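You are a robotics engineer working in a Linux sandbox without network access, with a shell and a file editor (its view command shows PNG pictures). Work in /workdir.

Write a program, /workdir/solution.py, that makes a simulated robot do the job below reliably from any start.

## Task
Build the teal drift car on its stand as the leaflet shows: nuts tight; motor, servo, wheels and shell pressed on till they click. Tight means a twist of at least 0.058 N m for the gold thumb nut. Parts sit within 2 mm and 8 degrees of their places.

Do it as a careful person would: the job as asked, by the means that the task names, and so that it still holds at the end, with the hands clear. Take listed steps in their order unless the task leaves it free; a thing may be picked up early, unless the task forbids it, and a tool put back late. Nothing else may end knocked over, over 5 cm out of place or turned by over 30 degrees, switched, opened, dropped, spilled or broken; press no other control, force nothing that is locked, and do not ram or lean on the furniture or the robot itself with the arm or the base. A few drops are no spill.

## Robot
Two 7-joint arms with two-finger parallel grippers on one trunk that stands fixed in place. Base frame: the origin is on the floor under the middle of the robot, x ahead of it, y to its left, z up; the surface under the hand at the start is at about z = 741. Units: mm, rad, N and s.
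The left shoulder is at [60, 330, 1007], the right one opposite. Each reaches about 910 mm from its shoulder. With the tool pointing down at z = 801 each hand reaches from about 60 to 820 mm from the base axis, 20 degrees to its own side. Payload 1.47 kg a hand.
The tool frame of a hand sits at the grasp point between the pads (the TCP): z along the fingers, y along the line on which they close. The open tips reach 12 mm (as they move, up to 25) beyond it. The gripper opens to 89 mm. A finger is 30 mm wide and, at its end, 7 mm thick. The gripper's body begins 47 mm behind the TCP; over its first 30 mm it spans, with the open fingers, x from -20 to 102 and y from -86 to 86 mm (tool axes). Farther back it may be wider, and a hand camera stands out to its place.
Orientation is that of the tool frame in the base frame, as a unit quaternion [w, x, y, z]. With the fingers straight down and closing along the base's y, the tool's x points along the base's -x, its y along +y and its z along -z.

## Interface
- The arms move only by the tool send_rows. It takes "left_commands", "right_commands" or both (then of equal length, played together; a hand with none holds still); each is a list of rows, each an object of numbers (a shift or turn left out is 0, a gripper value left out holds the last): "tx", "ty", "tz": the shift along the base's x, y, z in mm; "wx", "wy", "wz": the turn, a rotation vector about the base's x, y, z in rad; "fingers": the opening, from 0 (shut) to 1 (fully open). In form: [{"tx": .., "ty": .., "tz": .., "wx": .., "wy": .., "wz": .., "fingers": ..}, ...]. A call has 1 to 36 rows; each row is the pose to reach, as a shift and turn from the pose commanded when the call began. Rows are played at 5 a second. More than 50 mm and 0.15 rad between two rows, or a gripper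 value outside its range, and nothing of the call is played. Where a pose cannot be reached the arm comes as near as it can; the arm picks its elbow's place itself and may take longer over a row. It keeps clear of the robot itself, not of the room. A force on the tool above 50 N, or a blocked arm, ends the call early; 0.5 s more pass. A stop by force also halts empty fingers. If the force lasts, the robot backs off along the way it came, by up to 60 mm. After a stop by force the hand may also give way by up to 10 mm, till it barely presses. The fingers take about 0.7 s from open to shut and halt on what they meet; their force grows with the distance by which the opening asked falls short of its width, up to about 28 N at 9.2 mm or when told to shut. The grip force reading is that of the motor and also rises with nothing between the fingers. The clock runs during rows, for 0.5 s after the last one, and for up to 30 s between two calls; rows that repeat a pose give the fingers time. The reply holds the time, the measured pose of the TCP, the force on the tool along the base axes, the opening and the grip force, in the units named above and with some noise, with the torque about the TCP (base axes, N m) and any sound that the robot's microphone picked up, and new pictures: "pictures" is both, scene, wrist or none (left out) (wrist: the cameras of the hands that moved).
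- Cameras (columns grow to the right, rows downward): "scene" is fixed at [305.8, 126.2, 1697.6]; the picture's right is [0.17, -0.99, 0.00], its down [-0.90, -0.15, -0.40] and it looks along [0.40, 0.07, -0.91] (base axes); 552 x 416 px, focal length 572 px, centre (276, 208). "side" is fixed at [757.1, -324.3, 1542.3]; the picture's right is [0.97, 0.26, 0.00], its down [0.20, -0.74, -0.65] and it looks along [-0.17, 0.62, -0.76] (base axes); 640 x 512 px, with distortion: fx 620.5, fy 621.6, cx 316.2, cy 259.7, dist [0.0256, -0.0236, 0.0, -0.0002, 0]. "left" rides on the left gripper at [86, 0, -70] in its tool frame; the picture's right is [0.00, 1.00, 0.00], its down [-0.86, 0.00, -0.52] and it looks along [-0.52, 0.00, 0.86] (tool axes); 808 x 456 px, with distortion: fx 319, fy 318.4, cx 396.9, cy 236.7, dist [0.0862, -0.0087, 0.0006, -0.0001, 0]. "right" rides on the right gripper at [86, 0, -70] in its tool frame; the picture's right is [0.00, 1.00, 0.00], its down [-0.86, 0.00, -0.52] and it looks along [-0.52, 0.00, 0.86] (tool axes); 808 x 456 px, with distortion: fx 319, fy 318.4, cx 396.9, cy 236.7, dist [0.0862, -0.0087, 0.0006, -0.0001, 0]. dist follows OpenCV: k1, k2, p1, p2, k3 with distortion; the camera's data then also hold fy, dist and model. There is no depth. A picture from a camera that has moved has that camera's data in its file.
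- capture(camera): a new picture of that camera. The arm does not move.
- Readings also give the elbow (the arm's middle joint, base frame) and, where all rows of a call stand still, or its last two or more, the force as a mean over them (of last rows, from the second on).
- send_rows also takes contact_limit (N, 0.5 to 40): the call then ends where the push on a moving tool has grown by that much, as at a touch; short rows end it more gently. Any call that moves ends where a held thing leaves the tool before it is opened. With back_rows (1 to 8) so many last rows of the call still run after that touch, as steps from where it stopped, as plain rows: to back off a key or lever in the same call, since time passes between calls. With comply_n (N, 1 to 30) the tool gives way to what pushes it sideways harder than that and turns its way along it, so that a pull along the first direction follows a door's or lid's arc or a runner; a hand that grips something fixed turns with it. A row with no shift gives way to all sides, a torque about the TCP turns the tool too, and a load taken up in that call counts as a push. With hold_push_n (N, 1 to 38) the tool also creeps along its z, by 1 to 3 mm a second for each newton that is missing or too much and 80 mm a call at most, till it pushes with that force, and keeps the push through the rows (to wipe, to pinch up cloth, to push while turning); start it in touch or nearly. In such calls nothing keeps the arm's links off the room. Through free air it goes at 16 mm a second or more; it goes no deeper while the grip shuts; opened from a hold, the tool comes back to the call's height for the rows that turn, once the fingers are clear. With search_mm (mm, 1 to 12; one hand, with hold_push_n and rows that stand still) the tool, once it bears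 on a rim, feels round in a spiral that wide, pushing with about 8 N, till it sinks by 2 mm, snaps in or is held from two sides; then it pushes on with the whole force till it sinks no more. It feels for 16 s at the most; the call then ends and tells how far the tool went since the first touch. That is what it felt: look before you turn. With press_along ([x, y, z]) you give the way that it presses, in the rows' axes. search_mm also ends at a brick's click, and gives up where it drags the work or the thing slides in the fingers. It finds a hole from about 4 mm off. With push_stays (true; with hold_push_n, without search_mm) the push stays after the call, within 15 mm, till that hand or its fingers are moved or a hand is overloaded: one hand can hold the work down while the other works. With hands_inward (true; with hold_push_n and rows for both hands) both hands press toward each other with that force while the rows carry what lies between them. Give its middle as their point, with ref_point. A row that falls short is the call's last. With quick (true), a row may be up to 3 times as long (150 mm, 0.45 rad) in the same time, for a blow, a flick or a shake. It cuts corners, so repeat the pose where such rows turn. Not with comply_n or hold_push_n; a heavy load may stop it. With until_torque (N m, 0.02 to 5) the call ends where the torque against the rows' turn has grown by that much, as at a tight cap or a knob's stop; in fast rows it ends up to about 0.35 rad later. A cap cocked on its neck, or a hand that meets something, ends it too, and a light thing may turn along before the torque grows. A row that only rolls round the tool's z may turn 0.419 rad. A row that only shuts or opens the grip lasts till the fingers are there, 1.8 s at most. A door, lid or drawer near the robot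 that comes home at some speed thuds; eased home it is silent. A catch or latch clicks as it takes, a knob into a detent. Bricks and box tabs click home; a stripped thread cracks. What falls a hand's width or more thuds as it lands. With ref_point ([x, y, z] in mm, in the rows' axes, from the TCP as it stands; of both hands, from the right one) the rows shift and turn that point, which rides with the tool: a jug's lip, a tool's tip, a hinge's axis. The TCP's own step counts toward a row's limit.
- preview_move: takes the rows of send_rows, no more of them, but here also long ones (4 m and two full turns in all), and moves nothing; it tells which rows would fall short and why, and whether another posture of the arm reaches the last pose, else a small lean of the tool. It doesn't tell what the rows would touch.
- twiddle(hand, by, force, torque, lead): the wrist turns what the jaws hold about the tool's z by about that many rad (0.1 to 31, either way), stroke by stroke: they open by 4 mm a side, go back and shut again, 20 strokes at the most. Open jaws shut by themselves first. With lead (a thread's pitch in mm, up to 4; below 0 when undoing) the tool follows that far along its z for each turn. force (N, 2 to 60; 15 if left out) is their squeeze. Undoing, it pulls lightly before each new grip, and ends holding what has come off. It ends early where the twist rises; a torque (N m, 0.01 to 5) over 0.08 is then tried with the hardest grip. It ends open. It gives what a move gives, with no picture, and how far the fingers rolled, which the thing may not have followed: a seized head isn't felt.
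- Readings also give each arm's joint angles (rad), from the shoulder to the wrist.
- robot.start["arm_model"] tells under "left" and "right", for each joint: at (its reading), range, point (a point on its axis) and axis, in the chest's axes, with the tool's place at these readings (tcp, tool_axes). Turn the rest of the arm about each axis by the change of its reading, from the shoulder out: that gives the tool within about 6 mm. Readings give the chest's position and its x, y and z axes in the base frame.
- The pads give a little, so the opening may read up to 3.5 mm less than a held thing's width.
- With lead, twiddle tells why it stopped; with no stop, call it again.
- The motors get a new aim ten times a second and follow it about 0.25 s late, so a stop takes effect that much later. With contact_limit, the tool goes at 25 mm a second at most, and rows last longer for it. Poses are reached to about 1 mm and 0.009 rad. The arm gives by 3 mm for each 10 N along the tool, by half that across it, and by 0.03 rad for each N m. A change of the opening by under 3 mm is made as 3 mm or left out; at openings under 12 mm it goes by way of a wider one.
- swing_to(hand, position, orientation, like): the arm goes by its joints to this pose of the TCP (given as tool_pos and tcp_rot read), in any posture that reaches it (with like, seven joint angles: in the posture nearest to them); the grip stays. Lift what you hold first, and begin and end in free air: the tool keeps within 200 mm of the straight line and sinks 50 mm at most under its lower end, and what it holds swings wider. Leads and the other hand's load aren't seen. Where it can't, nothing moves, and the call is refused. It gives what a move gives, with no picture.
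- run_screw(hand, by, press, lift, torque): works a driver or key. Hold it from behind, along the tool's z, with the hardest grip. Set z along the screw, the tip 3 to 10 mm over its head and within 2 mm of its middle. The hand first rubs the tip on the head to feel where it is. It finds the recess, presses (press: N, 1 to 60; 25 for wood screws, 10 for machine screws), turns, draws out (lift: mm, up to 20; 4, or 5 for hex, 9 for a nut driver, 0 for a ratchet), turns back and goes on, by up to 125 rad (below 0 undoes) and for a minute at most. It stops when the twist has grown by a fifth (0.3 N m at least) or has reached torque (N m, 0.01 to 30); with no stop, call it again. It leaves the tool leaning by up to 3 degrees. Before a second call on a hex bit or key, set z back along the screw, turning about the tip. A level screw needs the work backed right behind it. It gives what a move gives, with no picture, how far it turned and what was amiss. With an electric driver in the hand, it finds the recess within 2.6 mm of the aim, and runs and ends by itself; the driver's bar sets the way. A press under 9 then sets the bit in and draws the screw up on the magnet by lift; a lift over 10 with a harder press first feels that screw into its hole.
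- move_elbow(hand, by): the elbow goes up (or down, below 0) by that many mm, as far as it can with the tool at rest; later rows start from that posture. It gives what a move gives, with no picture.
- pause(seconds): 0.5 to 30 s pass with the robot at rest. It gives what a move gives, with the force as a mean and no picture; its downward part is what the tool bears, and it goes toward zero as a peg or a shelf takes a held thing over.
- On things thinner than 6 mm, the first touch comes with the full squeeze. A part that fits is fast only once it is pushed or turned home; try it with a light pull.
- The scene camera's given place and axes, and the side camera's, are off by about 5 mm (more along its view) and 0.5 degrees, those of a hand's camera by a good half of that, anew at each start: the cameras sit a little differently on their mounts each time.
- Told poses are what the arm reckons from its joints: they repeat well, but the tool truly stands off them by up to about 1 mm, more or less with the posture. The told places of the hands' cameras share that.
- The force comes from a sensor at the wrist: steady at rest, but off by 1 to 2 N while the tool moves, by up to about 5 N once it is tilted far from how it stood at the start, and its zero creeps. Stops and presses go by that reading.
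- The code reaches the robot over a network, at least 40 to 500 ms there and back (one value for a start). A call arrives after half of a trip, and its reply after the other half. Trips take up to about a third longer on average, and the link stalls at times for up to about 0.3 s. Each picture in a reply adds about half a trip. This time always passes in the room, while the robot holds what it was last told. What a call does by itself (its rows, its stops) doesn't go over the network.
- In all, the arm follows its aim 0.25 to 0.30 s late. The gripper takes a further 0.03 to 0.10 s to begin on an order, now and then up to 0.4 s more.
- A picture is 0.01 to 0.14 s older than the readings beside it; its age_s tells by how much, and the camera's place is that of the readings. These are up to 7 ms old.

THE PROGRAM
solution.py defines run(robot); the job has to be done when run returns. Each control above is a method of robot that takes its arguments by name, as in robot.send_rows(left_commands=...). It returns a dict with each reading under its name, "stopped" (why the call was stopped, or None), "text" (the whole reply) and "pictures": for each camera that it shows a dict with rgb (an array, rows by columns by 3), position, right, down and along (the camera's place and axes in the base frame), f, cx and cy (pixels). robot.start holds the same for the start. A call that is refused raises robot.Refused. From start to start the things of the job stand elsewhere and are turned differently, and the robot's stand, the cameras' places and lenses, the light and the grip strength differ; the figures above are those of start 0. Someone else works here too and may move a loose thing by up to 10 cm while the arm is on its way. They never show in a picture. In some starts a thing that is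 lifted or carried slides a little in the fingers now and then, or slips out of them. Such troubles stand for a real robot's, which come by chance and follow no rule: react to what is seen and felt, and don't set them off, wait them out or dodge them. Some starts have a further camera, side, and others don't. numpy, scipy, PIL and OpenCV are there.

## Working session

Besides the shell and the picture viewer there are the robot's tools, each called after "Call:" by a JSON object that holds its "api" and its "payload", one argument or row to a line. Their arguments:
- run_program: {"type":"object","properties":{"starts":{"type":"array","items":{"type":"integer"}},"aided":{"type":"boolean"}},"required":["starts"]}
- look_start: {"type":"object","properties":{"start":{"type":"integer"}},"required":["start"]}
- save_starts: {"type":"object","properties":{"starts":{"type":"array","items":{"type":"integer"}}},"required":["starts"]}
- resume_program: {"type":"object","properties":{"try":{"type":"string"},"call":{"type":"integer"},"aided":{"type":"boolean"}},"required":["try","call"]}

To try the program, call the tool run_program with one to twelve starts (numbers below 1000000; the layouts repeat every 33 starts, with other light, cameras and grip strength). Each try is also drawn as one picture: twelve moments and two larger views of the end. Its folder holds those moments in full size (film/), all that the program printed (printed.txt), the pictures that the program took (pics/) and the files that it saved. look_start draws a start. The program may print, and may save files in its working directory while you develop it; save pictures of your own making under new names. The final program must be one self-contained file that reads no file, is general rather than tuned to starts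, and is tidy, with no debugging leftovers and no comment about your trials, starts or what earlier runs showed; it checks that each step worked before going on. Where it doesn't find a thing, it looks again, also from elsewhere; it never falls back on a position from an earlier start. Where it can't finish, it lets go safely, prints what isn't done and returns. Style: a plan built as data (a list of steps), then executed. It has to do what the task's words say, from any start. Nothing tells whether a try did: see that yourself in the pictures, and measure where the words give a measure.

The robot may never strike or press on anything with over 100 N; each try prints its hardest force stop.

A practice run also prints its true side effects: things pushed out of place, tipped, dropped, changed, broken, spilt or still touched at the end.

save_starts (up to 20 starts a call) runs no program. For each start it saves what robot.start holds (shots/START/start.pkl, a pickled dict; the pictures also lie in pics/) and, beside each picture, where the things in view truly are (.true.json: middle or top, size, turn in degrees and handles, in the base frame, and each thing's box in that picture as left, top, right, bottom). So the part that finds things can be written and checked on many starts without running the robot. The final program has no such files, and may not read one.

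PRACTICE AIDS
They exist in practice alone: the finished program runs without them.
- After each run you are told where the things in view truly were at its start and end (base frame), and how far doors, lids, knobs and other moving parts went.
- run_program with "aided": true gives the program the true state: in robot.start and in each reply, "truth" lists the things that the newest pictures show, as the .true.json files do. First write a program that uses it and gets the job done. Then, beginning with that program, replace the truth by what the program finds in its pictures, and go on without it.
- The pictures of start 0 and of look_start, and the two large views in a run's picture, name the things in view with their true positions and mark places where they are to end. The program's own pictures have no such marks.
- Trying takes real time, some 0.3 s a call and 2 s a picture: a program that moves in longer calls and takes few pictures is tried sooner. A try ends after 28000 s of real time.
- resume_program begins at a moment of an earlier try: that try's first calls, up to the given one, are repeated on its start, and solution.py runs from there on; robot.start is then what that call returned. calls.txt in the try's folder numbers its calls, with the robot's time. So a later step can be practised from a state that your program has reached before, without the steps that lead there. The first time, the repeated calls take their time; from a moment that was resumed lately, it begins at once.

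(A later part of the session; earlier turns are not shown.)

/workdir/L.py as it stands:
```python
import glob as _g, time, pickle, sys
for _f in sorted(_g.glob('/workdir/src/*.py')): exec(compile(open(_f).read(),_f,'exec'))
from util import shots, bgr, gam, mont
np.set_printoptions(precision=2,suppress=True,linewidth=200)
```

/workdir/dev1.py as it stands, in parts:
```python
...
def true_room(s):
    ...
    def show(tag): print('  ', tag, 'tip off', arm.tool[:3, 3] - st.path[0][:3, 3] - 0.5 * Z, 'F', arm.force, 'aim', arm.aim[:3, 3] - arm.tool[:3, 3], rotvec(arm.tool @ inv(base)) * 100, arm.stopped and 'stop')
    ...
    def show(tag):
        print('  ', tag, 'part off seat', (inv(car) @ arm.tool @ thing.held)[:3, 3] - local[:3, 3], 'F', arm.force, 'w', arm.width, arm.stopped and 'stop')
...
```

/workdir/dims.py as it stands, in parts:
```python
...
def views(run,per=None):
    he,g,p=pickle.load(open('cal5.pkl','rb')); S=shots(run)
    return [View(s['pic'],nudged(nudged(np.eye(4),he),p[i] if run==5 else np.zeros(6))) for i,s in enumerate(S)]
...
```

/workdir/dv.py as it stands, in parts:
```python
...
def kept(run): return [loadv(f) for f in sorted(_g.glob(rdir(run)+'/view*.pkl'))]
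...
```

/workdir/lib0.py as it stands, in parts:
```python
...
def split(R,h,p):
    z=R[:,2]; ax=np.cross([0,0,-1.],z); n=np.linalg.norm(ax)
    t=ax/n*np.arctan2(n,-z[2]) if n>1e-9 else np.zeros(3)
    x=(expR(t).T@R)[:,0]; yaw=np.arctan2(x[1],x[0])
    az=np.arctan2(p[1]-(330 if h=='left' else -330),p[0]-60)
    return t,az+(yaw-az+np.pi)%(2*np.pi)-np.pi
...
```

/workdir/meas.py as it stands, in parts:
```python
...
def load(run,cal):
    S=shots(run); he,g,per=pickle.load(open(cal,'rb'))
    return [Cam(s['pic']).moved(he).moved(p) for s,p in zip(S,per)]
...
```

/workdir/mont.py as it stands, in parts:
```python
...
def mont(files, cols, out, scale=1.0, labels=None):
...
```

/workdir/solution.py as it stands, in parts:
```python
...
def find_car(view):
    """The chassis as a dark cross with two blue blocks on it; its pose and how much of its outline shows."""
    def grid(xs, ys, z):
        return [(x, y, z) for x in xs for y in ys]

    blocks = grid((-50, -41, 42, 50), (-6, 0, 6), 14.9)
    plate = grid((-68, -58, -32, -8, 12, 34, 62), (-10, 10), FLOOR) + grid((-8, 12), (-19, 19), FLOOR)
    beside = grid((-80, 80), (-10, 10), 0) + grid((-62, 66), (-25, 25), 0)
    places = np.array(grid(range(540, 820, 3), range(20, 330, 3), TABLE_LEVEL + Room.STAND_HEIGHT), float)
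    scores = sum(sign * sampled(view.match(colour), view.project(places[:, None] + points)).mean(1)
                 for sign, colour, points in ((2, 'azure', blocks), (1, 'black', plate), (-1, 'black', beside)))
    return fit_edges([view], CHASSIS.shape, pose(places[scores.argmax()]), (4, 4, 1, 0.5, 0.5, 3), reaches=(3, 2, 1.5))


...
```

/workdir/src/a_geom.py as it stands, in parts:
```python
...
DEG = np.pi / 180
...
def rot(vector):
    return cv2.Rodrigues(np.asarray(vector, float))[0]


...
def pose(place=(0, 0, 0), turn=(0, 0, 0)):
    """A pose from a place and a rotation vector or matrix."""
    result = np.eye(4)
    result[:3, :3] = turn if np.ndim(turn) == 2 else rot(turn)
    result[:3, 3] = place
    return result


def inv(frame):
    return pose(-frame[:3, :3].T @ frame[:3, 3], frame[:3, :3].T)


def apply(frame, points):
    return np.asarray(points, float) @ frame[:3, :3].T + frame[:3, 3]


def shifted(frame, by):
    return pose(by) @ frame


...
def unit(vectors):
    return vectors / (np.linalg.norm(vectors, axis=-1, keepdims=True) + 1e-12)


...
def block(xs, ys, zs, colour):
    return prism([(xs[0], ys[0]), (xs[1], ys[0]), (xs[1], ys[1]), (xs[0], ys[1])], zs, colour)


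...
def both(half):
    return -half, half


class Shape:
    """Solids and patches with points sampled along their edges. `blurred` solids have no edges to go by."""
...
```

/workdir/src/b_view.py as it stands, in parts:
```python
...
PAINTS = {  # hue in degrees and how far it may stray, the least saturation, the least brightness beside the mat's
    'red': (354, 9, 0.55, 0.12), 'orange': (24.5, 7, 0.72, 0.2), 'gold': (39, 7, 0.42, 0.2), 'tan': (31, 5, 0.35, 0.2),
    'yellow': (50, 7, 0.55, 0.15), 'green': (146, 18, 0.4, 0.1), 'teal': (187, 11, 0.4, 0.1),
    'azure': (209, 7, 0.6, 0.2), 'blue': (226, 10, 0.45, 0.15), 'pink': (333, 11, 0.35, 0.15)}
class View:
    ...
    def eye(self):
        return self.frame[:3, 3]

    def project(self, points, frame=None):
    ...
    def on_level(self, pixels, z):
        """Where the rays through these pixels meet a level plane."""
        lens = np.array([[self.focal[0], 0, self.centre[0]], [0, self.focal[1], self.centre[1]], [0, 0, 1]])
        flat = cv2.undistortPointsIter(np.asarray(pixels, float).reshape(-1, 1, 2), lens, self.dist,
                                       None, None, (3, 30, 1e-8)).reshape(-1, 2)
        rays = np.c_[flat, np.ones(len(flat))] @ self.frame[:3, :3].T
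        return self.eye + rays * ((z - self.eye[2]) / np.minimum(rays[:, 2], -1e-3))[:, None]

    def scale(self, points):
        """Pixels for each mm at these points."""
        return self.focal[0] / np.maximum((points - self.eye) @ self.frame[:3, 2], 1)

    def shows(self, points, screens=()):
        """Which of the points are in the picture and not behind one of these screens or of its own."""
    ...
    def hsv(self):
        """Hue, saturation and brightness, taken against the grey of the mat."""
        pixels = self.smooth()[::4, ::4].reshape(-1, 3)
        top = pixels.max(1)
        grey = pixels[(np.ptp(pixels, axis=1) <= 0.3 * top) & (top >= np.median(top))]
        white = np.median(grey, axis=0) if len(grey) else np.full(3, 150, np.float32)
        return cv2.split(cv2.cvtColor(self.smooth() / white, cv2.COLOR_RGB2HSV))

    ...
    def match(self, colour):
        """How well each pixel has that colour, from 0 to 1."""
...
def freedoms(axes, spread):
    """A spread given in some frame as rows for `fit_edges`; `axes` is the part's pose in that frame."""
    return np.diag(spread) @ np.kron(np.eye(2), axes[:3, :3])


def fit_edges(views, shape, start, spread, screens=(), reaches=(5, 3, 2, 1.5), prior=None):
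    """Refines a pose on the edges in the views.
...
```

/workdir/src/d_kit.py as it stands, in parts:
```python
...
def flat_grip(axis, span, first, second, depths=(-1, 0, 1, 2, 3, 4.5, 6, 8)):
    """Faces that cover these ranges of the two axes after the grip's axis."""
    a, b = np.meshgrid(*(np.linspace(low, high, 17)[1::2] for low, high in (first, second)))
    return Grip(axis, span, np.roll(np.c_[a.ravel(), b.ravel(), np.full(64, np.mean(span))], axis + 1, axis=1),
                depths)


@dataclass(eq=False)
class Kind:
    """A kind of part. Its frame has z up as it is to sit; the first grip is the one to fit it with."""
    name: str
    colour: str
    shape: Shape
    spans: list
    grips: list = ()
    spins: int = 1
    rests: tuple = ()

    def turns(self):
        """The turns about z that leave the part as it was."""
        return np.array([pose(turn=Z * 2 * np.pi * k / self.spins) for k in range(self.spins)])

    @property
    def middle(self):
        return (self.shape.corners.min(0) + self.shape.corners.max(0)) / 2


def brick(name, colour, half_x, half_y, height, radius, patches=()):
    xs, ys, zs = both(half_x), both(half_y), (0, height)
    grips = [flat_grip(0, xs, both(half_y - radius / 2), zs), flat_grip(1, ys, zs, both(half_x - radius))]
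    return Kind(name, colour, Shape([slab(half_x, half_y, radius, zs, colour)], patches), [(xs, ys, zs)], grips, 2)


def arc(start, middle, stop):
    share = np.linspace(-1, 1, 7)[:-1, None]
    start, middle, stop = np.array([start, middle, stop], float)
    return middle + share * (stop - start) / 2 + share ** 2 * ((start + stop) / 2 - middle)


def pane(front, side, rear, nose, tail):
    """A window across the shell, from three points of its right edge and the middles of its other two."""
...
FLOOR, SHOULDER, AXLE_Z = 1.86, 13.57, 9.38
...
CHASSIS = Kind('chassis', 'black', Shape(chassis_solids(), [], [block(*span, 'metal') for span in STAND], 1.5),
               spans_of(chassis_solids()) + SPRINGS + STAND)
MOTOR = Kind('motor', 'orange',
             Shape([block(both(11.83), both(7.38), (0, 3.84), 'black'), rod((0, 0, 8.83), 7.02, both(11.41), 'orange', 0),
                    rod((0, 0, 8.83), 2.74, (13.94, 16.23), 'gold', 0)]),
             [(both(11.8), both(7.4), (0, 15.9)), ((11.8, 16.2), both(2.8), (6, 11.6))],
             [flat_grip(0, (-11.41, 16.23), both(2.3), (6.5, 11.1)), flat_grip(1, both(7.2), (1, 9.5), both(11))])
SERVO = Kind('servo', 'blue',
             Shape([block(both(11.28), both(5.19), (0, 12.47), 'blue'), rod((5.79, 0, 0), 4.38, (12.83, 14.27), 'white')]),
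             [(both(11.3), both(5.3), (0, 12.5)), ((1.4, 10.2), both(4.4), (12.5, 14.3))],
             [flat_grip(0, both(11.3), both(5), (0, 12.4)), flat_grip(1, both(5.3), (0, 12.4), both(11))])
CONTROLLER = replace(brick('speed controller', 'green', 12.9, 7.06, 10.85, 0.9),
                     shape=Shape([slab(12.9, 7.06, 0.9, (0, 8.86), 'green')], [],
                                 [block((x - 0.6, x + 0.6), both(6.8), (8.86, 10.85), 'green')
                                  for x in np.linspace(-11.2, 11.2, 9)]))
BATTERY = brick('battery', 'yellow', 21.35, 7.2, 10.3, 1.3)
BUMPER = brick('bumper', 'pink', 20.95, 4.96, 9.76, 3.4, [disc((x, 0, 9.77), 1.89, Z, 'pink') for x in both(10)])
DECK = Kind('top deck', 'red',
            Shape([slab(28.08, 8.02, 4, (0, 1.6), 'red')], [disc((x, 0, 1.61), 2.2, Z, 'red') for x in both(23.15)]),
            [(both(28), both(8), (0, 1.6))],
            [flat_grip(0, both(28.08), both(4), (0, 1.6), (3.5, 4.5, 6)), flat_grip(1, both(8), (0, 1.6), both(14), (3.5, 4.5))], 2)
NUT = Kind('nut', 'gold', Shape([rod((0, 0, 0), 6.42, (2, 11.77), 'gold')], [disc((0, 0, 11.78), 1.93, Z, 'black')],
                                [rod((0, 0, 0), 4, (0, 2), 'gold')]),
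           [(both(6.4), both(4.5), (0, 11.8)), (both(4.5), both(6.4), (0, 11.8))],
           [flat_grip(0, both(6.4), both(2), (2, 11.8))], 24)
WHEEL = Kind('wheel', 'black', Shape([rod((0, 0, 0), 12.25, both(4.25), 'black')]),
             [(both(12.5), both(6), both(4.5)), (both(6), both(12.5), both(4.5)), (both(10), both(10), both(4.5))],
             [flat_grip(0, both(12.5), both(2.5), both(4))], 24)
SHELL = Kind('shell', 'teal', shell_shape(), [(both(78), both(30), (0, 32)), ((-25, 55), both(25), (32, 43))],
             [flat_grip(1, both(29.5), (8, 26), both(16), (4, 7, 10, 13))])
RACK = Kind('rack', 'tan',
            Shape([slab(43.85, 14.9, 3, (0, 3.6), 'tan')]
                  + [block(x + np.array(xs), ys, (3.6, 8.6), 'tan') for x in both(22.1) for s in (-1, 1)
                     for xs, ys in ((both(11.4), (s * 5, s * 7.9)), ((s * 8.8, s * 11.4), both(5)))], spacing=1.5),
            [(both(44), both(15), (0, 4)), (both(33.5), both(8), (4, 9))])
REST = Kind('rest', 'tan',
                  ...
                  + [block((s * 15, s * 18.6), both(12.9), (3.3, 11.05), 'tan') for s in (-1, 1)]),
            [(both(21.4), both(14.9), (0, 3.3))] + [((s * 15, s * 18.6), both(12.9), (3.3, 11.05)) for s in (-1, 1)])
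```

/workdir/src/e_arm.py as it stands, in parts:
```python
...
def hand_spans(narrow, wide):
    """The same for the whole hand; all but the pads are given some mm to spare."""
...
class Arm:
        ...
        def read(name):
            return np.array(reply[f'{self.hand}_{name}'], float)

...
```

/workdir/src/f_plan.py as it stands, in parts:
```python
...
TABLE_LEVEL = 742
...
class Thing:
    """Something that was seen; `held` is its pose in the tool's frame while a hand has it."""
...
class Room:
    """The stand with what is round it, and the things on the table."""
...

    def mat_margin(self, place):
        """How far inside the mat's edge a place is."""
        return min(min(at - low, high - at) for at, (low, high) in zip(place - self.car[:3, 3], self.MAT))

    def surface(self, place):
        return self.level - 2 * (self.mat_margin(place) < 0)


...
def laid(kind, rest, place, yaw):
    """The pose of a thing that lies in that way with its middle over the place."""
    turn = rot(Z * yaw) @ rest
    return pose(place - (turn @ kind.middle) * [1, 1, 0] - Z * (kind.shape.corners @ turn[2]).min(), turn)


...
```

View /workdir/v/m.png

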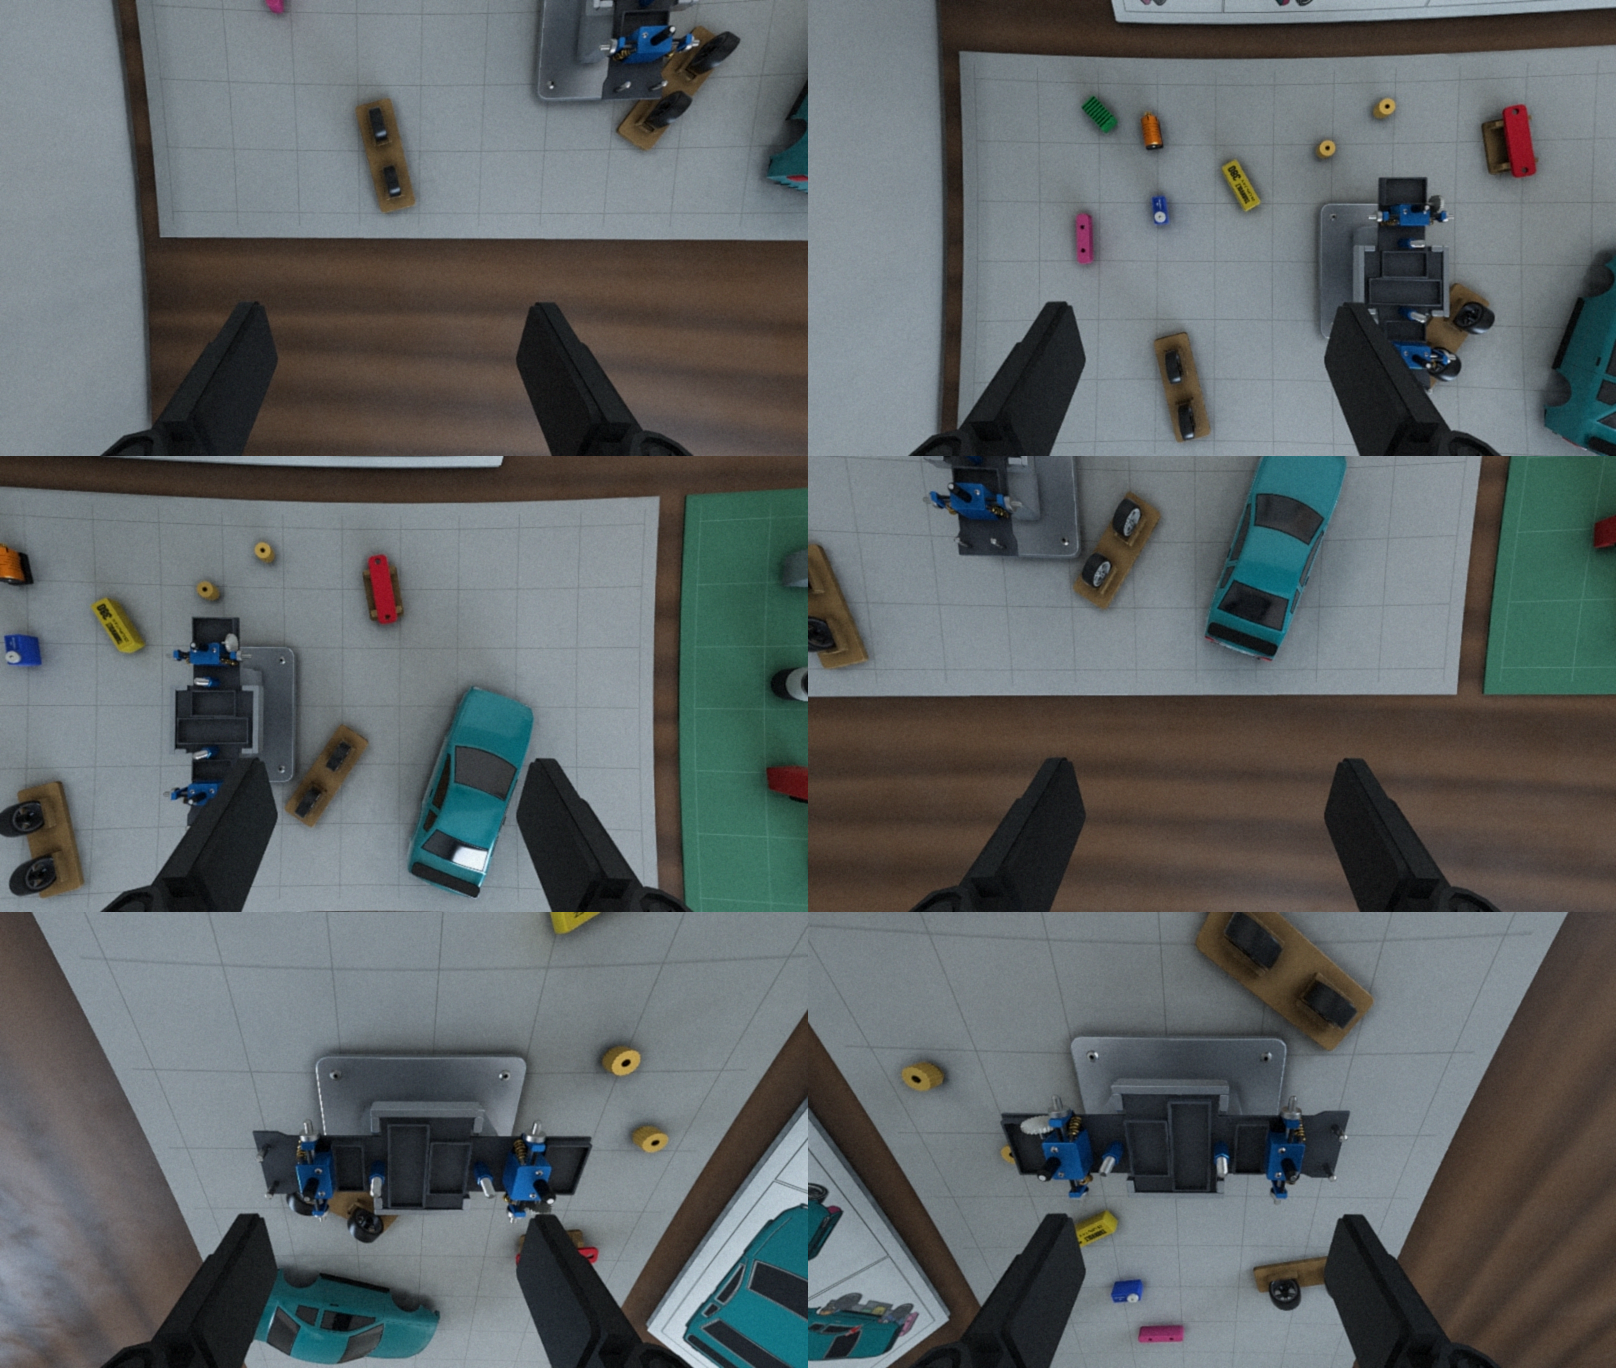

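```bash
cd /workdir && cat > src/g_find.py <<'EOF'


# ---------------------------------------------------------------- finding things

def sampled(image, pixels):
    pixels = pixels.astype(np.float32)
    return cv2.remap(image, pixels[..., 0], pixels[..., 1], cv2.INTER_LINEAR)


def find_car(view):
    """The chassis as a dark cross with two blue blocks on it; its pose and how much of its outline shows."""
    def grid(xs, ys, z):
        return [(x, y, z) for x in xs for y in ys]

    blocks = grid((-50, -41, 42, 50), (-6, 0, 6), 14.9)
    plate = grid((-68, -58, -32, -8, 12, 34, 62), (-10, 10), FLOOR) + grid((-8, 12), (-19, 19), FLOOR)
    beside = grid((-80, 80), (-10, 10), 0) + grid((-62, 66), (-25, 25), 0)
    places = np.array(grid(range(540, 820, 3), range(20, 330, 3), TABLE_LEVEL + Room.STAND_HEIGHT), float)
    scores = sum(sign * sampled(view.match(colour), view.project(places[:, None] + points)).mean(1)
                 for sign, colour, points in ((2, 'azure', blocks), (1, 'black', plate), (-1, 'black', beside)))
    return fit_edges([view], CHASSIS.shape, pose(places[scores.argmax()]), (4, 4, 1, 0.5, 0.5, 3), reaches=(3, 2, 1.5))


def fill(image, pixels, value):
    cv2.fillConvexPoly(image, cv2.convexHull(np.round(16 * pixels).astype(np.int32)), value, shift=4)


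def outlines(view, shape, frame):
    """Each solid of a shape with its corners in the picture, the farthest first."""
    corners = apply(frame, shape.corners)
    stops = np.cumsum([solid.ends.size // 3 for solid in shape.solids])[:-1]
    parts = zip(shape.solids, np.split(corners, stops), np.split(view.project(corners), stops))
    return sorted(parts, key=lambda part: -np.linalg.norm(part[1].mean(0) - view.eye))


class Search:
    """Looks for one kind of part by its colours. What known things cover above that level counts for nothing."""

    def __init__(self, kind, views, screens, level):
        self.kind, self.views, self.screens, self.open = kind, views, screens, {}
        self.colours = sorted({solid.colour for solid in kind.shape.solids} & {*PAINTS, 'black'})
        for view in views:
            self.open[view] = np.ones(view.size[::-1], np.float32)
            for screen in view.screens + screens:
                for _, corners, pixels in outlines(view, *screen):
                    if corners[:, 2].max() > level:
                        fill(self.open[view], pixels, 0)

    def evidence(self, view, frame, reach=0):
        """For each shift of up to `reach` px: the pixels for the part less those against it, and how many show."""
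        parts = outlines(view, self.kind.shape, frame)
        pixels = np.vstack([part[2] for part in parts])
        low, high = np.floor(pixels.min(0)).astype(int) - 4, np.ceil(pixels.max(0)).astype(int) + 5
        labels = np.zeros((high - low)[::-1], np.uint8)
        for solid, _, pixels in parts:
            fill(labels, pixels - low, 2 + self.colours.index(solid.colour) if solid.colour in self.colours else 1)
        for patch in self.kind.shape.patches:
            if patch.normal @ (apply(inv(frame), view.eye) - patch.outline[0]) > 0:
                fill(labels, view.project(apply(frame, patch.outline)) - low, 1)
        rim = (cv2.dilate(labels, np.ones((7, 7))) > 0) & (labels == 0)

        def crop(image):
            return cv2.warpAffine(image, np.c_[np.eye(2), reach - low], tuple(high - low + 2 * reach), flags=0)

        def summed(values, mask):
            return cv2.matchTemplate(shown * values, mask.astype(np.float32), cv2.TM_CCORR)

        shown = crop(self.open[view])
        total = sum(summed(2 * crop(view.match(colour)) - 1, labels == 2 + k) for k, colour in enumerate(self.colours))
        return total - summed(crop(view.match(self.kind.colour)), rim), summed(1, labels > 1)

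    def score(self, frame):
        """The evidence of all views in square mm, and as a share of what should show."""
        middle, sums = apply(frame, self.kind.middle), np.zeros(2)
        for view in self.views:
            if (abs(view.project(middle) / view.size - 0.5) < 0.52).all():
                sums += np.ravel(self.evidence(view, frame)) / view.scale(middle) ** 2
        return sums[0], sums[0] / (sums[1] + 0.15 * self.kind.area)

    def blobs(self, level):
        """Patches of the part's colour, the largest first: their view and their middle on that level."""
        found = []
        for view in self.views:
            mask = cv2.morphologyEx((view.match(self.kind.colour) * self.open[view] > 0.5).astype(np.uint8),
                                    cv2.MORPH_OPEN, np.ones((2, 2)))
            _, _, stats, centres = cv2.connectedComponentsWithStats(cv2.morphologyEx(mask, cv2.MORPH_CLOSE, np.ones((4, 4))))
            places = view.on_level(centres, level)
            shares = stats[:, 4] / view.scale(places) ** 2 / self.kind.area
            found += [(share, view, place) for share, place in zip(shares[1:], places[1:]) if 0.2 < share < 3]
        return [blob[1:] for blob in sorted(found, key=lambda blob: -min(blob[0], 1 / blob[0]))]

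    def guesses(self, view, frames, count=4):
        """The likeliest of these poses in one view, each moved on its level to where it fits best."""
        found = []
        for frame in frames:
            middle = apply(frame, self.kind.middle)
            reach = int(0.35 * self.kind.size * view.scale(middle))
            _, best, _, at = cv2.minMaxLoc(self.evidence(view, frame, reach)[0])
            found.append((best, shifted(frame, view.on_level(view.project(middle) + at - reach, middle[2])[0] - middle)))
        chosen = []
        for _, frame in sorted(found, key=lambda guess: -guess[0]):
            if len(chosen) < count and all(self.kind.apart(frame, other)[1] > 0.5 for other in chosen):
                chosen.append(frame)
        return chosen


def settle(room, kind, views, frame, screens, far, lying=True):
    """Refines the pose of a thing on the table, up to about `far` mm; over the mat's edge it may lie aslant."""
    middle = apply(frame, kind.middle)
    level = lying and not -kind.size / 2 < room.mat_margin(middle) < 3
    spread = freedoms(frame, (far, far, 0.2, 0.3, 0.3, 3 * far) if level else (far, far, 1, 4, 4, 3 * far))
    reach = far * max(view.scale(middle) for view in views if view.shows(middle)[0] or view is views[-1])
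    return fit_edges(views, kind.shape, frame, spread, screens, np.geomspace(max(reach, 2.5), 1.5, 4))[0]


def find_lying(room, kind, views, count):
    """Up to that many things of a kind that lie on the table, the surest first."""
    screens = room.screens()
    level = room.level + kind.middle[2] - kind.shape.corners[:, 2].min() + max(rest[2, 3] for rest in kind.rests)
    search, found, tried = Search(kind, views, screens, level), [], []
    for view, place in search.blobs(level):
        if not room.holds(place) or any(np.linalg.norm((place - other)[:2]) < 0.45 * kind.size for other in tried):
            continue
        place[2] = room.surface(place)
        options = []
        for rest in kind.rests:
            yaws = np.arange(0, 360 / kind.spins if abs(rest[2, 2]) > 0.9 else 360, 15) * DEG
            options += search.guesses(view, [laid(kind, rest, place, yaw) for yaw in yaws], 2)
        options = [settle(room, kind, views, frame, screens, 2.5)
                   for frame in sorted(options, key=lambda frame: -search.score(frame)[0])[:3]]
        frame = max(options, key=lambda frame: search.score(frame)[0] * (1 + 0.05 * (frame[2, 2] > 0.9)))
        share = search.score(frame)[1]
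        if share > LEAST_EVIDENCE:
            tried.append(apply(frame, kind.middle))
            found.append((share, Thing(kind, frame, list(views))))
    return sorted(found, key=lambda pair: -pair[0])[:count]


LEAST_EVIDENCE = 0.1
EOF
python3 - <<'EOF'
import re
p='/workdir/src/d_kit.py'; s=open(p).read()
s=s.replace('''    spins: int = 1
    rests: tuple = ()
''','''    spins: int = 1
    rests: tuple = (UPRIGHT,)
''')
s=s.replace('''@dataclass(eq=False)
class Kind:''','''UPRIGHT, OVER = pose(), pose(turn=X * np.pi)
SIDES, ENDS = ([pose(turn=s * axis * np.pi / 2) for s in (1, -1)] for axis in (X, Y))


@dataclass(eq=False)
class Kind:''')
s=s.replace('''        return (self.shape.corners.min(0) + self.shape.corners.max(0)) / 2
''','''        return (self.shape.corners.min(0) + self.shape.corners.max(0)) / 2

    @property
    def size(self):
        return np.ptp(self.shape.corners, axis=0).max()

    @property
    def area(self):
        return np.sort(np.ptp(self.shape.corners, axis=0))[1:].prod()

    def apart(self, first, second):
        """How far two poses of the part differ: at its middle, and in angle."""
        turns = inv(first) @ second @ self.turns()
        cosine = (np.trace(turns[:, :3, :3], axis1=1, axis2=2).max() - 1) / 2 if self.spins < 3 else turns[0, 2, 2]
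        return np.linalg.norm(apply(first, self.middle) - apply(second, self.middle)), np.arccos(np.clip(cosine, -1, 1))
''')
s=s.replace("[(xs, ys, zs)], grips, 2)","[(xs, ys, zs)], grips, 2,\n                (UPRIGHT, SIDES[0], ENDS[0]))")
s=s.replace("flat_grip(1, both(7.2), (1, 9.5), both(11))])","flat_grip(1, both(7.2), (1, 9.5), both(11))],\n             rests=(UPRIGHT, OVER, *SIDES, ENDS[1]))")
s=s.replace("flat_grip(1, both(5.3), (0, 12.4), both(11))])","flat_grip(1, both(5.3), (0, 12.4), both(11))],\n             rests=(UPRIGHT, OVER, *SIDES, *ENDS))")
s=s.replace("both(14), (3.5, 4.5))], 2)","both(14), (3.5, 4.5))], 2,\n            (UPRIGHT, pose(11.05 * Z)))")
s=s.replace("(2, 11.8))], 24)","(2, 11.8))], 24, (UPRIGHT, OVER, SIDES[0]))")
s=s.replace("both(2.5), both(4))], 24)","both(2.5), both(4))], 24, (UPRIGHT, OVER, SIDES[0]))")
s=s.replace("(4, 7, 10, 13))])","(4, 7, 10, 13))], rests=(UPRIGHT, OVER, *SIDES))")
s=s.replace("(both(33.5), both(8), (4, 9))])","(both(33.5), both(8), (4, 9))], spins=2)")
s=s.replace("(3.3, 11.05)) for s in (-1, 1)])\n","(3.3, 11.05)) for s in (-1, 1)],\n            spins=2)\n") if False else s
s=s.rstrip('\n')[:-1]+",\n            spins=2)\n"
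open(p,'w').write(s)
p='/workdir/src/f_plan.py'; s=open(p).read()
s=s.replace('''    turn = rot(Z * yaw) @ rest
    return pose(place - (turn @ kind.middle) * [1, 1, 0] - Z * (kind.shape.corners @ turn[2]).min(), turn)''','''    turn = rot(Z * yaw) @ rest[:3, :3]
    return pose(place - (turn @ kind.middle) * [1, 1, 0] + Z * (rest[2, 3] - (kind.shape.corners @ turn[2]).min()), turn)''')
s=s.replace('''    def mat_margin(self, place):''','''    def screens(self, without=None):
        """What may stand between a camera and the thing looked at."""
        return [(CHASSIS.shape, self.car)] + [(thing.kind.shape, thing.frame) for thing in self.things
                                              if thing is not without and thing.held is None]

    def holds(self, place):
        """Whether a place is on this workplace's part of the table."""
        x, y = (place - self.car[:3, 3])[:2]
        return -350 < y < 355 and -400 < x < (215 if abs(y) < 180 else 330)

    def mat_margin(self, place):''')
open(p,'w').write(s)
EOF
cat > ft.py <<'EOF'
exec(open('dv.py').read()); exec(open('dev1.py').read())
def survey_of(d):
    V=[v for v in kept(d) if v.tag=='survey'][:6]
    fingers=Shape([block(*span,'black') for span in hand_spans(88.8,88.8)[:10]],spacing=50)
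    for v in V: v.screens=[(fingers,v.tool)]
    room=Room(V[0].car); level=V[0].level
    car=shifted(room.car,Z*(level-room.level))
    car,_=fit_edges(V,CHASSIS.shape,car,(8,8,1,.5,.5,2),reaches=(14,9,5,3,2,1.5))
    room.car,sh=fit_edges(V[-2:],CHASSIS.shape,car,(1,1,1,.5,.5,1),reaches=(2,1.5,1.2)); room.level=level
    return V,room,sh
if __name__=='__main__':
  for d in sys.argv[1:]:
    s=int(d.split('start')[-1]); V,room,sh=survey_of(d); tr=true_room(s)
    print(d,room.car[:3,3],f'{sh:.2f}',tr.car[:2,3])
    for kind,n in ((SHELL,1),(DECK,1),(RACK,2),(BATTERY,1),(BUMPER,1),(CONTROLLER,1),(SERVO,1),(MOTOR,1),(NUT,2)):
        t0=time.time(); F=find_lying(room,kind,V,9); out=[]
        for k,(sc,th) in enumerate(F):
            e=min((kind.apart(th.frame,t.frame) for t in tr.things if t.kind is kind),default=(-1,0))
            out.append(f'{sc:.2f}:{e[0]:.1f}/{e[1]/DEG:.0f}'+('!!' if k<n and (e[0]>2.5 or e[1]>.1) else ''))
        room.things+=[th for _,th in F[:n]]
        print(f'{kind.name[:4]}[{time.time()-t0:.1f}s]',*out,'MISSING'*(len(F)<n),end='| ')
    print()
EOF
python3 ft.py runs/017_start{0,2,3,4,5,6,7,8,9,10}
```

```text
runs/017_start0 [655.63 179.03 797.08] 0.39 [656. 175.]
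shel[2.9s] 0.63:0.3/1 0.11:528.7/150 | top [0.3s] 0.83:0.9/0 | rack[0.9s] 0.45:0.2/1 0.35:0.5/0 | batt[0.4s] 0.65:0.6/1 | bump[0.4s] 0.90:0.7/0 | spee[0.3s] 0.82:0.7/0 | serv[0.4s] 0.59:0.4/1 | moto[0.7s] 0.36:0.5/1 | nut[3.9s] 0.57:1.1/180!! 0.38:1.5/90!! | 
runs/017_start2 [655.35 175.73 796.97] 0.75 [655. 175.]
shel[1.6s] 0.65:0.6/1 | top [0.3s] 0.81:0.8/1 | rack[1.4s] 0.45:0.8/0 0.44:1.4/1 | batt[0.7s] 0.65:0.7/1 | bump[0.4s] 0.78:0.7/1 | spee[0.5s] 0.70:0.2/2 | serv[0.6s] 0.73:0.4/0 | moto[0.9s] 0.46:0.7/0 | nut[4.8s] 0.53:1.8/180!! 0.23:2.2/90!! | 
runs/017_start3 [643.08 126.97 798.94] 0.28 [655. 125.]
shel[2.4s] 0.62:0.8/1 0.16:575.2/36 | top [0.3s] 0.79:0.7/0 | rack[1.1s] 0.41:0.5/0 0.19:0.5/1 | batt[0.3s] 0.66:0.9/0 | bump[0.5s] 0.78:0.3/0 | spee[0.2s] 0.79:0.6/0 | serv[0.4s] 0.70:0.6/0 | moto[0.6s] 0.47:0.8/0 | nut[5.7s] 0.64:0.7/0 0.35:0.6/0 0.35:1.0/90 | 
runs/017_start4 [649.19 131.84 796.11] 0.19 [655. 125.]
shel[1.3s] 0.51:1.0/1 | top [0.3s] 0.84:0.2/0 | rack[1.1s] 0.42:0.6/1 0.33:0.5/0 | batt[0.4s] 0.49:1.1/0 | bump[0.5s] 0.79:0.5/0 | spee[0.6s] 0.81:1.3/0 | serv[0.7s] 0.71:1.2/0 | moto[1.4s] 0.27:1.1/0 | nut[4.5s] 0.58:0.7/0 0.51:0.7/0 0.39:1.0/90 | 
runs/017_start5 [691.61 174.84 797.27] 0.24 [706. 175.]
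shel[2.3s] 0.66:0.6/0 0.23:505.4/180 | top [0.3s] 0.79:0.9/0 | rack[1.1s] 0.31:0.6/0 0.25:1.2/0 | batt[0.4s] 0.64:0.8/0 | bump[0.6s] 0.52:0.6/0 | spee[0.4s] 0.76:0.8/0 | serv[1.0s] 0.72:0.5/1 0.11:6.6/93 | moto[0.9s] 0.31:0.5/0 | nut[7.6s] 0.64:0.6/0 0.56:0.6/0 | 
runs/017_start6 [655.56 124.03 796.27] 0.79 [655. 125.]
shel[1.5s] 0.55:2.9/1!! | top [0.4s] 0.80:2.2/1 | rack[1.6s] 0.36:1.5/0 0.35:1.2/0 | batt[0.7s] 0.66:1.3/0 | bump[0.5s] 0.83:1.0/1 | spee[0.5s] 0.74:1.3/0 | serv[0.8s] 0.66:2.1/0 | moto[0.9s] 0.36:3.1/180!! | nut[4.6s] 0.61:2.1/0 0.59:1.3/180!! | 
runs/017_start7 [665.69 124.35 797.36] 0.27 [655. 125.]
shel[1.3s] 0.71:1.4/0 | top [0.3s] 0.84:1.5/0 | rack[1.0s] 0.37:1.1/0 0.34:1.7/0 | batt[0.5s] 0.48:1.3/1 | bump[0.3s] 0.78:0.9/0 | spee[0.3s] 0.80:1.0/0 | serv[0.4s] 0.30:2.3/177!! | moto[0.9s] 0.37:0.9/1 | nut[5.3s] 0.58:1.5/90!! 0.12:2.4/90!! | 
runs/017_start8 [655.29 124.36 797.03] 0.76 [656. 125.]
shel[2.1s] 0.68:1.2/1 | top [0.3s] 0.78:1.3/1 | rack[1.0s] 0.45:0.5/0 0.38:0.8/0 | batt[0.6s] 0.59:0.9/0 0.49:2.6/7 | bump[0.5s] 0.88:0.8/0 | spee[0.4s] 0.80:0.4/1 | serv[0.4s] 0.72:0.9/1 | moto[1.7s] 0.48:1.1/1 | nut[5.4s] 0.61:0.4/0 MISSING| 
runs/017_start9 [655.64 125.05 796.91] 0.82 [655. 125.]
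shel[1.3s] 0.72:1.5/0 | top [0.3s] 0.82:1.0/0 | rack[1.1s] 0.33:0.7/0 0.28:0.7/0 | batt[0.5s] 0.62:0.6/0 | bump[0.3s] 0.85:0.7/0 | spee[0.3s] 0.84:0.8/0 | serv[0.5s] 0.77:0.5/1 | moto[1.5s] 0.46:0.3/1 | nut[6.5s] 0.62:0.2/0 0.11:1.4/90!! | 
runs/017_start10 [671.7  118.01 795.77] 0.29 [655. 125.]
shel[2.5s] 0.48:0.5/1 | top [0.3s] 0.80:1.5/0 | rack[1.0s] 0.39:0.6/1 0.31:1.2/0 | batt[0.3s] 0.62:0.8/0 | bump[0.4s] 0.78:0.6/0 | spee[0.3s] 0.78:0.7/1 | serv[0.5s] 0.46:1.1/0 | moto[0.6s] 0.37:0.5/0 | nut[7.4s] 0.59:0.4/0 0.55:0.6/0 | 
```

```bash
cd /workdir && cat > t.py <<'EOF'
exec(open('ft.py').read().split("if __name__")[0])
ims=[]
for s in (0,2,7,8,9):
    V=kept(f'/workdir/runs/017_start{s}'); tr=true_room(s)
    for t in tr.things:
        if t.kind is NUT and t.middle[0]<510:
            v=V[3] if t.middle[1]<tr.car[1,3] else V[0]
            p=v.project(t.middle).astype(int); sl=np.s_[p[1]-30:p[1]+30,p[0]-30:p[0]+30]
            h,sa,va=v.hsv()
            ring=np.s_[p[1]-5:p[1]+6,p[0]-5:p[0]+6]
            print(s,t.middle,'nut',[np.percentile(a[ring],[15,50,85]).round(2) for a in (h,sa,va)],'wood',[np.percentile(a[p[1]+15:p[1]+60,p[0]-60:p[0]+60],[5,50,95]).round(2) for a in (h,sa,va)])
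            ims.append(np.vstack([v.rgb[sl][:,:,::-1],cv2.cvtColor((v.match('gold')[sl]*255).astype(np.uint8),cv2.COLOR_GRAY2BGR)]))
mont(ims,5,'v/m.png',4)
EOF
python3 t.py
```

```text
0 [501.   -35.   747.88] nut [array([37.44, 38.18, 38.68]), array([0.58, 0.62, 0.66]), array([0.66, 0.91, 0.96])] wood [array([18.18, 21.15, 23.4 ]), array([0.35, 0.39, 0.43]), array([0.46, 0.52, 0.62])]
2 [448.   -11.   745.88] nut [array([35.11, 37.42, 38.02]), array([0.6 , 0.62, 0.75]), array([0.6 , 1.02, 1.14])] wood [array([20.21, 21.8 , 23.14]), array([0.35, 0.39, 0.42]), array([0.5 , 0.61, 0.69])]
7 [461.    46.   745.88] nut [array([35.05, 38.11, 38.72]), array([0.59, 0.6 , 0.73]), array([0.48, 1.  , 1.08])] wood [array([ 19.93,  22.87, 199.48]), array([0.03, 0.41, 0.44]), array([0.21, 0.58, 0.68])]
8 [426.   -23.   745.88] nut [array([32.13, 38.04, 39.35]), array([0.59, 0.61, 0.77]), array([0.44, 0.83, 0.9 ])] wood [array([18.27, 21.79, 24.06]), array([0.31, 0.4 , 0.44]), array([0.49, 0.61, 0.65])]
9 [465.    87.   745.88] nut [array([35.5 , 38.35, 39.03]), array([0.58, 0.6 , 0.68]), array([0.59, 1.06, 1.09])] wood [array([ 20.83,  23.36, 258.77]), array([0.03, 0.41, 0.45]), array([0.17, 0.54, 0.68])]
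```

View /workdir/v/m.png

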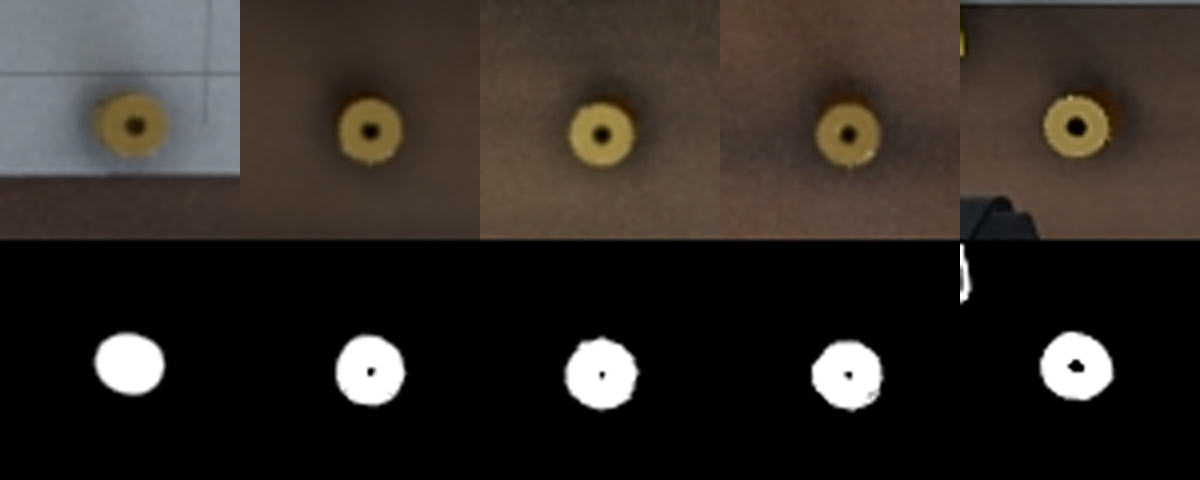

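```bash
cd /workdir && python3 - <<'EOF'
p='/workdir/src/g_find.py'; s=open(p).read()
a=s.index('def find_car'); b=s.index('def fill')
s=s[:a]+'''def find_car(views, around, reach, step):
    """The chassis as a dark cross with two blue blocks on it, within reach of a place."""
    def grid(xs, ys, z):
        return [(x, y, z) for x in xs for y in ys]

    blocks = grid((-50, -41, 42, 50), (-6, 0, 6), 14.9)
    plate = grid((-68, -58, -32, -8, 12, 34, 62), (-10, 10), FLOOR) + grid((-8, 12), (-19, 19), FLOOR)
    beside = grid((-80, 80), (-10, 10), 0) + grid((-62, 66), (-25, 25), 0)
    places = np.array(grid(*[np.arange(-reach, reach, step)] * 2, 0)) + around
    scores = sum(sign * sampled(view.match(colour), view.project(places[:, None] + points)).mean(1) for view in views
                 for sign, colour, points in ((2, 'azure', blocks), (1, 'black', plate), (-1, 'black', beside)))
    return fit_edges(views, CHASSIS.shape, pose(places[scores.argmax()]), (3, 3, 1, 0.5, 0.5, 3))


'''+s[b:]
open(p,'w').write(s)
p='/workdir/ft.py'; s=open(p).read()
s=s.replace("car,_=fit_edges(V,CHASSIS.shape,car,(8,8,1,.5,.5,2),reaches=(14,9,5,3,2,1.5))","car,_=find_car(V,car[:3,3],30,1)")
open(p,'w').write(s)
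EOF
cat > t.py <<'EOF'
exec(open('ft.py').read().split("if __name__")[0])
ims=[];lab=[]
for s in (0,2,3,4,5,6,7,8,9,10):
    V,room,sh=survey_of(f'/workdir/runs/017_start{s}'); tr=true_room(s); print(s,room.car[:3,3],round(sh,2),tr.car[:2,3])
    R=find_lying(room,RACK,V,2); 
    for _,r in R:
      for x in both(22.1):
        f=r.frame@pose((x,0,16.45),X*np.pi/2)
        t=min((t for t in tr.things if t.kind is WHEEL),key=lambda t:np.linalg.norm(t.frame[:3,3]-f[:3,3]))
        if t.frame[:3,2]@f[:3,2]<0: f=f@OVER
        out=[]
        for v in V:
            c=unit(v.eye-f[:3,3])@f[:3,2]
            ang=np.linspace(0,2*np.pi,40); P=np.concatenate([np.c_[r_*np.cos(ang),r_*np.sin(ang),0*ang+np.sign(c)*3.5] for r_ in (2,4,6,8)])
            P=apply(f,P); P=P[v.shows(P,room.screens()+[(RACK.shape,r.frame)])]
            if abs(c)>.2 and len(P)>90:
                val=sampled(v.hsv()[2],v.project(P)[None])[0]
                out.append(f'{c:+.2f}:{val.mean():.2f}')
                if s in (3,8) and abs(c)>.4:
                    p=v.project(f[:3,3]).astype(int); ims.append(np.ascontiguousarray(v.rgb[max(p[1]-30,0):p[1]+30,max(p[0]-30,0):p[0]+30,::-1])); lab.append(f'{c:+.2f}')
        print('   ',*sorted(out,key=lambda o:float(o.split(':')[0])),end=' | ')
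    print()
mont(ims,7,'v/m.png',3.5,lab)
EOF
python3 t.py
```

```text
0 [655.7  174.7  796.86] 0.77 [656. 175.]
    -0.86:0.25 -0.23:0.12 |     -0.86:0.26 -0.23:0.13 |     -0.73:0.25 -0.67:0.16 |     -0.76:0.21 -0.69:0.18 -0.66:0.16 | 
2 [655.35 175.73 796.97] 0.75 [655. 175.]
    -0.79:0.21 -0.71:0.15 |     -0.81:0.20 -0.73:0.14 |     -0.76:0.21 |     -0.72:0.20 | 
3 [655.44 125.06 797.5 ] 0.78 [655. 125.]
    -0.74:0.20 -0.71:0.14 |     -0.83:0.28 -0.75:0.19 |     -0.64:0.19 -0.61:0.17 -0.36:0.11 +0.38:0.72 |     -0.38:0.11 +0.39:0.72 | 
4 [655.68 125.67 796.88] 0.81 [655. 125.]
    |     -0.67:0.15 -0.58:0.12 |     -0.69:0.19 -0.58:0.16 |     -0.68:0.18 -0.68:0.17 -0.60:0.15 | 
5 [705.12 173.42 797.36] 0.49 [706. 175.]
    -0.65:0.15 -0.64:0.14 +0.22:0.64 |     -0.69:0.15 -0.63:0.13 -0.61:0.12 +0.22:0.72 |     -0.66:0.20 -0.48:0.17 -0.39:0.17 +0.30:0.37 |     -0.65:0.20 -0.44:0.16 -0.37:0.17 +0.29:0.38 | 
6 [655.56 124.03 796.27] 0.79 [655. 125.]
    -0.68:0.17 -0.64:0.14 |     -0.75:0.18 -0.67:0.18 -0.66:0.17 |     -0.71:0.18 -0.63:0.17 -0.52:0.17 |     -0.70:0.20 -0.58:0.17 -0.49:0.16 | 
7 [654.87 124.36 797.39] 0.76 [655. 125.]
    -0.77:0.24 -0.31:0.18 |     -0.73:0.26 -0.32:0.19 |     -0.70:0.14 -0.68:0.13 -0.60:0.12 |     -0.70:0.13 -0.68:0.12 -0.62:0.12 | 
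8 [655.29 124.36 797.03] 0.76 [656. 125.]
    -0.85:0.24 -0.21:0.15 -0.21:0.14 |     -0.84:0.24 -0.21:0.14 |     -0.76:0.21 -0.69:0.19 -0.68:0.21 |     -0.76:0.21 -0.69:0.20 | 
9 [655.63 125.05 796.91] 0.82 [655. 125.]
    -0.68:0.13 |     -0.68:0.13 -0.64:0.13 -0.56:0.11 |     +0.23:0.41 +0.30:0.35 |     +0.23:0.34 | 
10 [655.59 124.47 796.88] 0.73 [655. 125.]
    -0.68:0.18 -0.61:0.21 |     -0.58:0.22 |     -0.70:0.12 -0.66:0.14 -0.58:0.11 |     -0.69:0.09 -0.69:0.12 -0.60:0.11 | 
```

View /workdir/v/m.png

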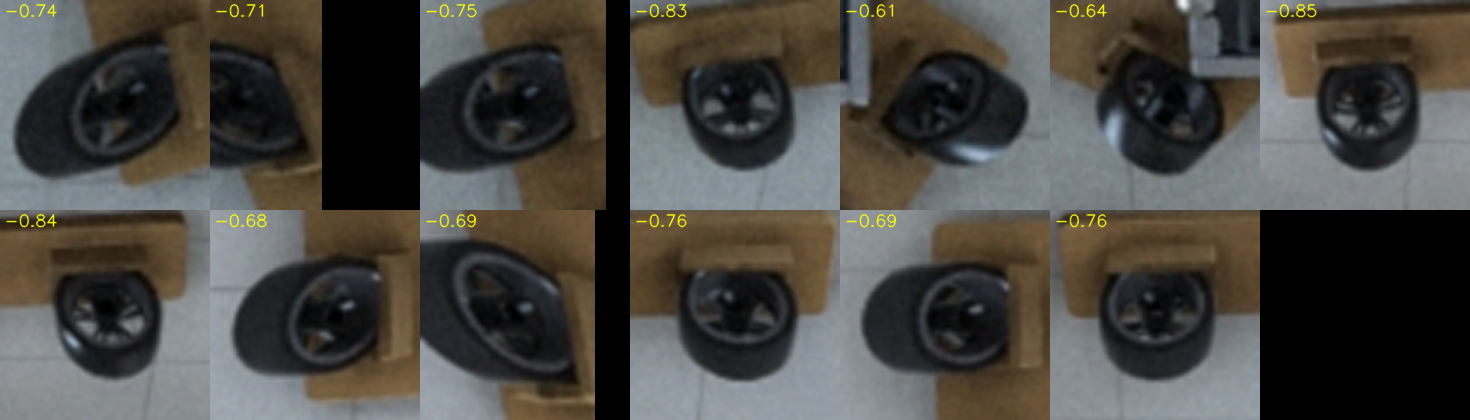

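```bash
cd /workdir && cat > t.py <<'EOF'
import pickle,glob,re,collections
C=collections.Counter(); K=set()
for f in glob.glob('/workdir/runs/*/log.pkl'):
    try: lg=pickle.load(open(f,'rb'))
    except Exception as e: continue
    for it in lg:
        if len(it)!=3 or not isinstance(it[2],dict): continue
        n,kw,r=it
        K|=set(r)
        if r.get('stopped'): C[(n,re.sub(r'[\d.]+','#',r['stopped']))]+=1
        if r.get('heard'): C[('heard',r['heard'])]+=1
        if n=='twiddle': print(kw,[l for l in r['text'].split('\n') if not re.match('(left|right|chest)_|chest',l)])
for k,v in C.items(): print(v,k)
print(sorted(K))
EOF
python3 t.py
```

```text
{'hand': 'left', 'by': 1.1, 'force': 15, 'torque': 0.075, 'lead': 0.7} ['time_s: 270.4', 'fingers rolled: 1.1', 'strokes: 2']
{'hand': 'left', 'by': 6.3, 'force': 15, 'torque': 0.075, 'lead': 0.7} ['time_s: 291.8', 'fingers rolled: 6.301', 'strokes: 3']
{'hand': 'left', 'by': 12, 'force': 15, 'torque': 0.075, 'lead': 0.7} ['time_s: 341.7', 'fingers rolled: 12.008', 'strokes: 5']
{'hand': 'left', 'by': 12, 'force': 15, 'torque': 0.075, 'lead': 0.7} ['time_s: 391.6', 'fingers rolled: 12.008', 'strokes: 5']
{'hand': 'left', 'by': 12, 'force': 15, 'torque': 0.075, 'lead': 0.7} ['time_s: 441.7', 'fingers rolled: 12.008', 'strokes: 6']
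{'hand': 'left', 'by': 12, 'force': 15, 'torque': 0.075, 'lead': 0.7} ['time_s: 490.3', 'fingers rolled: 12.008', 'strokes: 6']
{'hand': 'left', 'by': 12, 'force': 15, 'torque': 0.075, 'lead': 0.7} ['time_s: 532.9', 'fingers rolled: 12.008', 'strokes: 5']
{'hand': 'left', 'by': 12, 'force': 15, 'torque': 0.075, 'lead': 0.7} ['time_s: 581.2', 'fingers rolled: 12.008', 'strokes: 5']
18 ('send_rows', "stopped in row # (left hand): the force on the tool changed by as much as was asked; the commanded pose now lies on the row's line, as far along as the tool got")
5 ('heard', 'snap')
1 ('swing_to', 'stopped (left hand): the held thing left the tool; the commanded pose is now the measured one')
1 ('heard', 'thud')
1 ('send_rows', 'stopped in row # (left hand): the held thing left the tool; the commanded pose is now the measured one')
['chest axes', 'chest position', 'fingers rolled', 'heard', "left joints allow a turn about the tool's z of", 'left_elbow', 'left_ft_torque', 'left_grip_force', 'left_gripper_width', 'left_joint angles', 'left_mean force', 'left_tcp_rot', 'left_tool_pos', 'left_wrist_force', 'right_elbow', 'right_ft_torque', 'right_grip_force', 'right_gripper_width', 'right_joint angles', 'right_mean force', 'right_tcp_rot', 'right_tool_pos', 'right_wrist_force', 'stopped', 'stopped (left hand)', 'stopped in row 3 (left hand)', 'stopped in row 4 (left hand)', 'stopped in row 5 (left hand)', 'stopped in row 6 (left hand)', 'stopped in row 7 (left hand)', 'stopped in row 8 (left hand)', 'strokes', 'taken', 'text', 'time_s', 'truth']
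```

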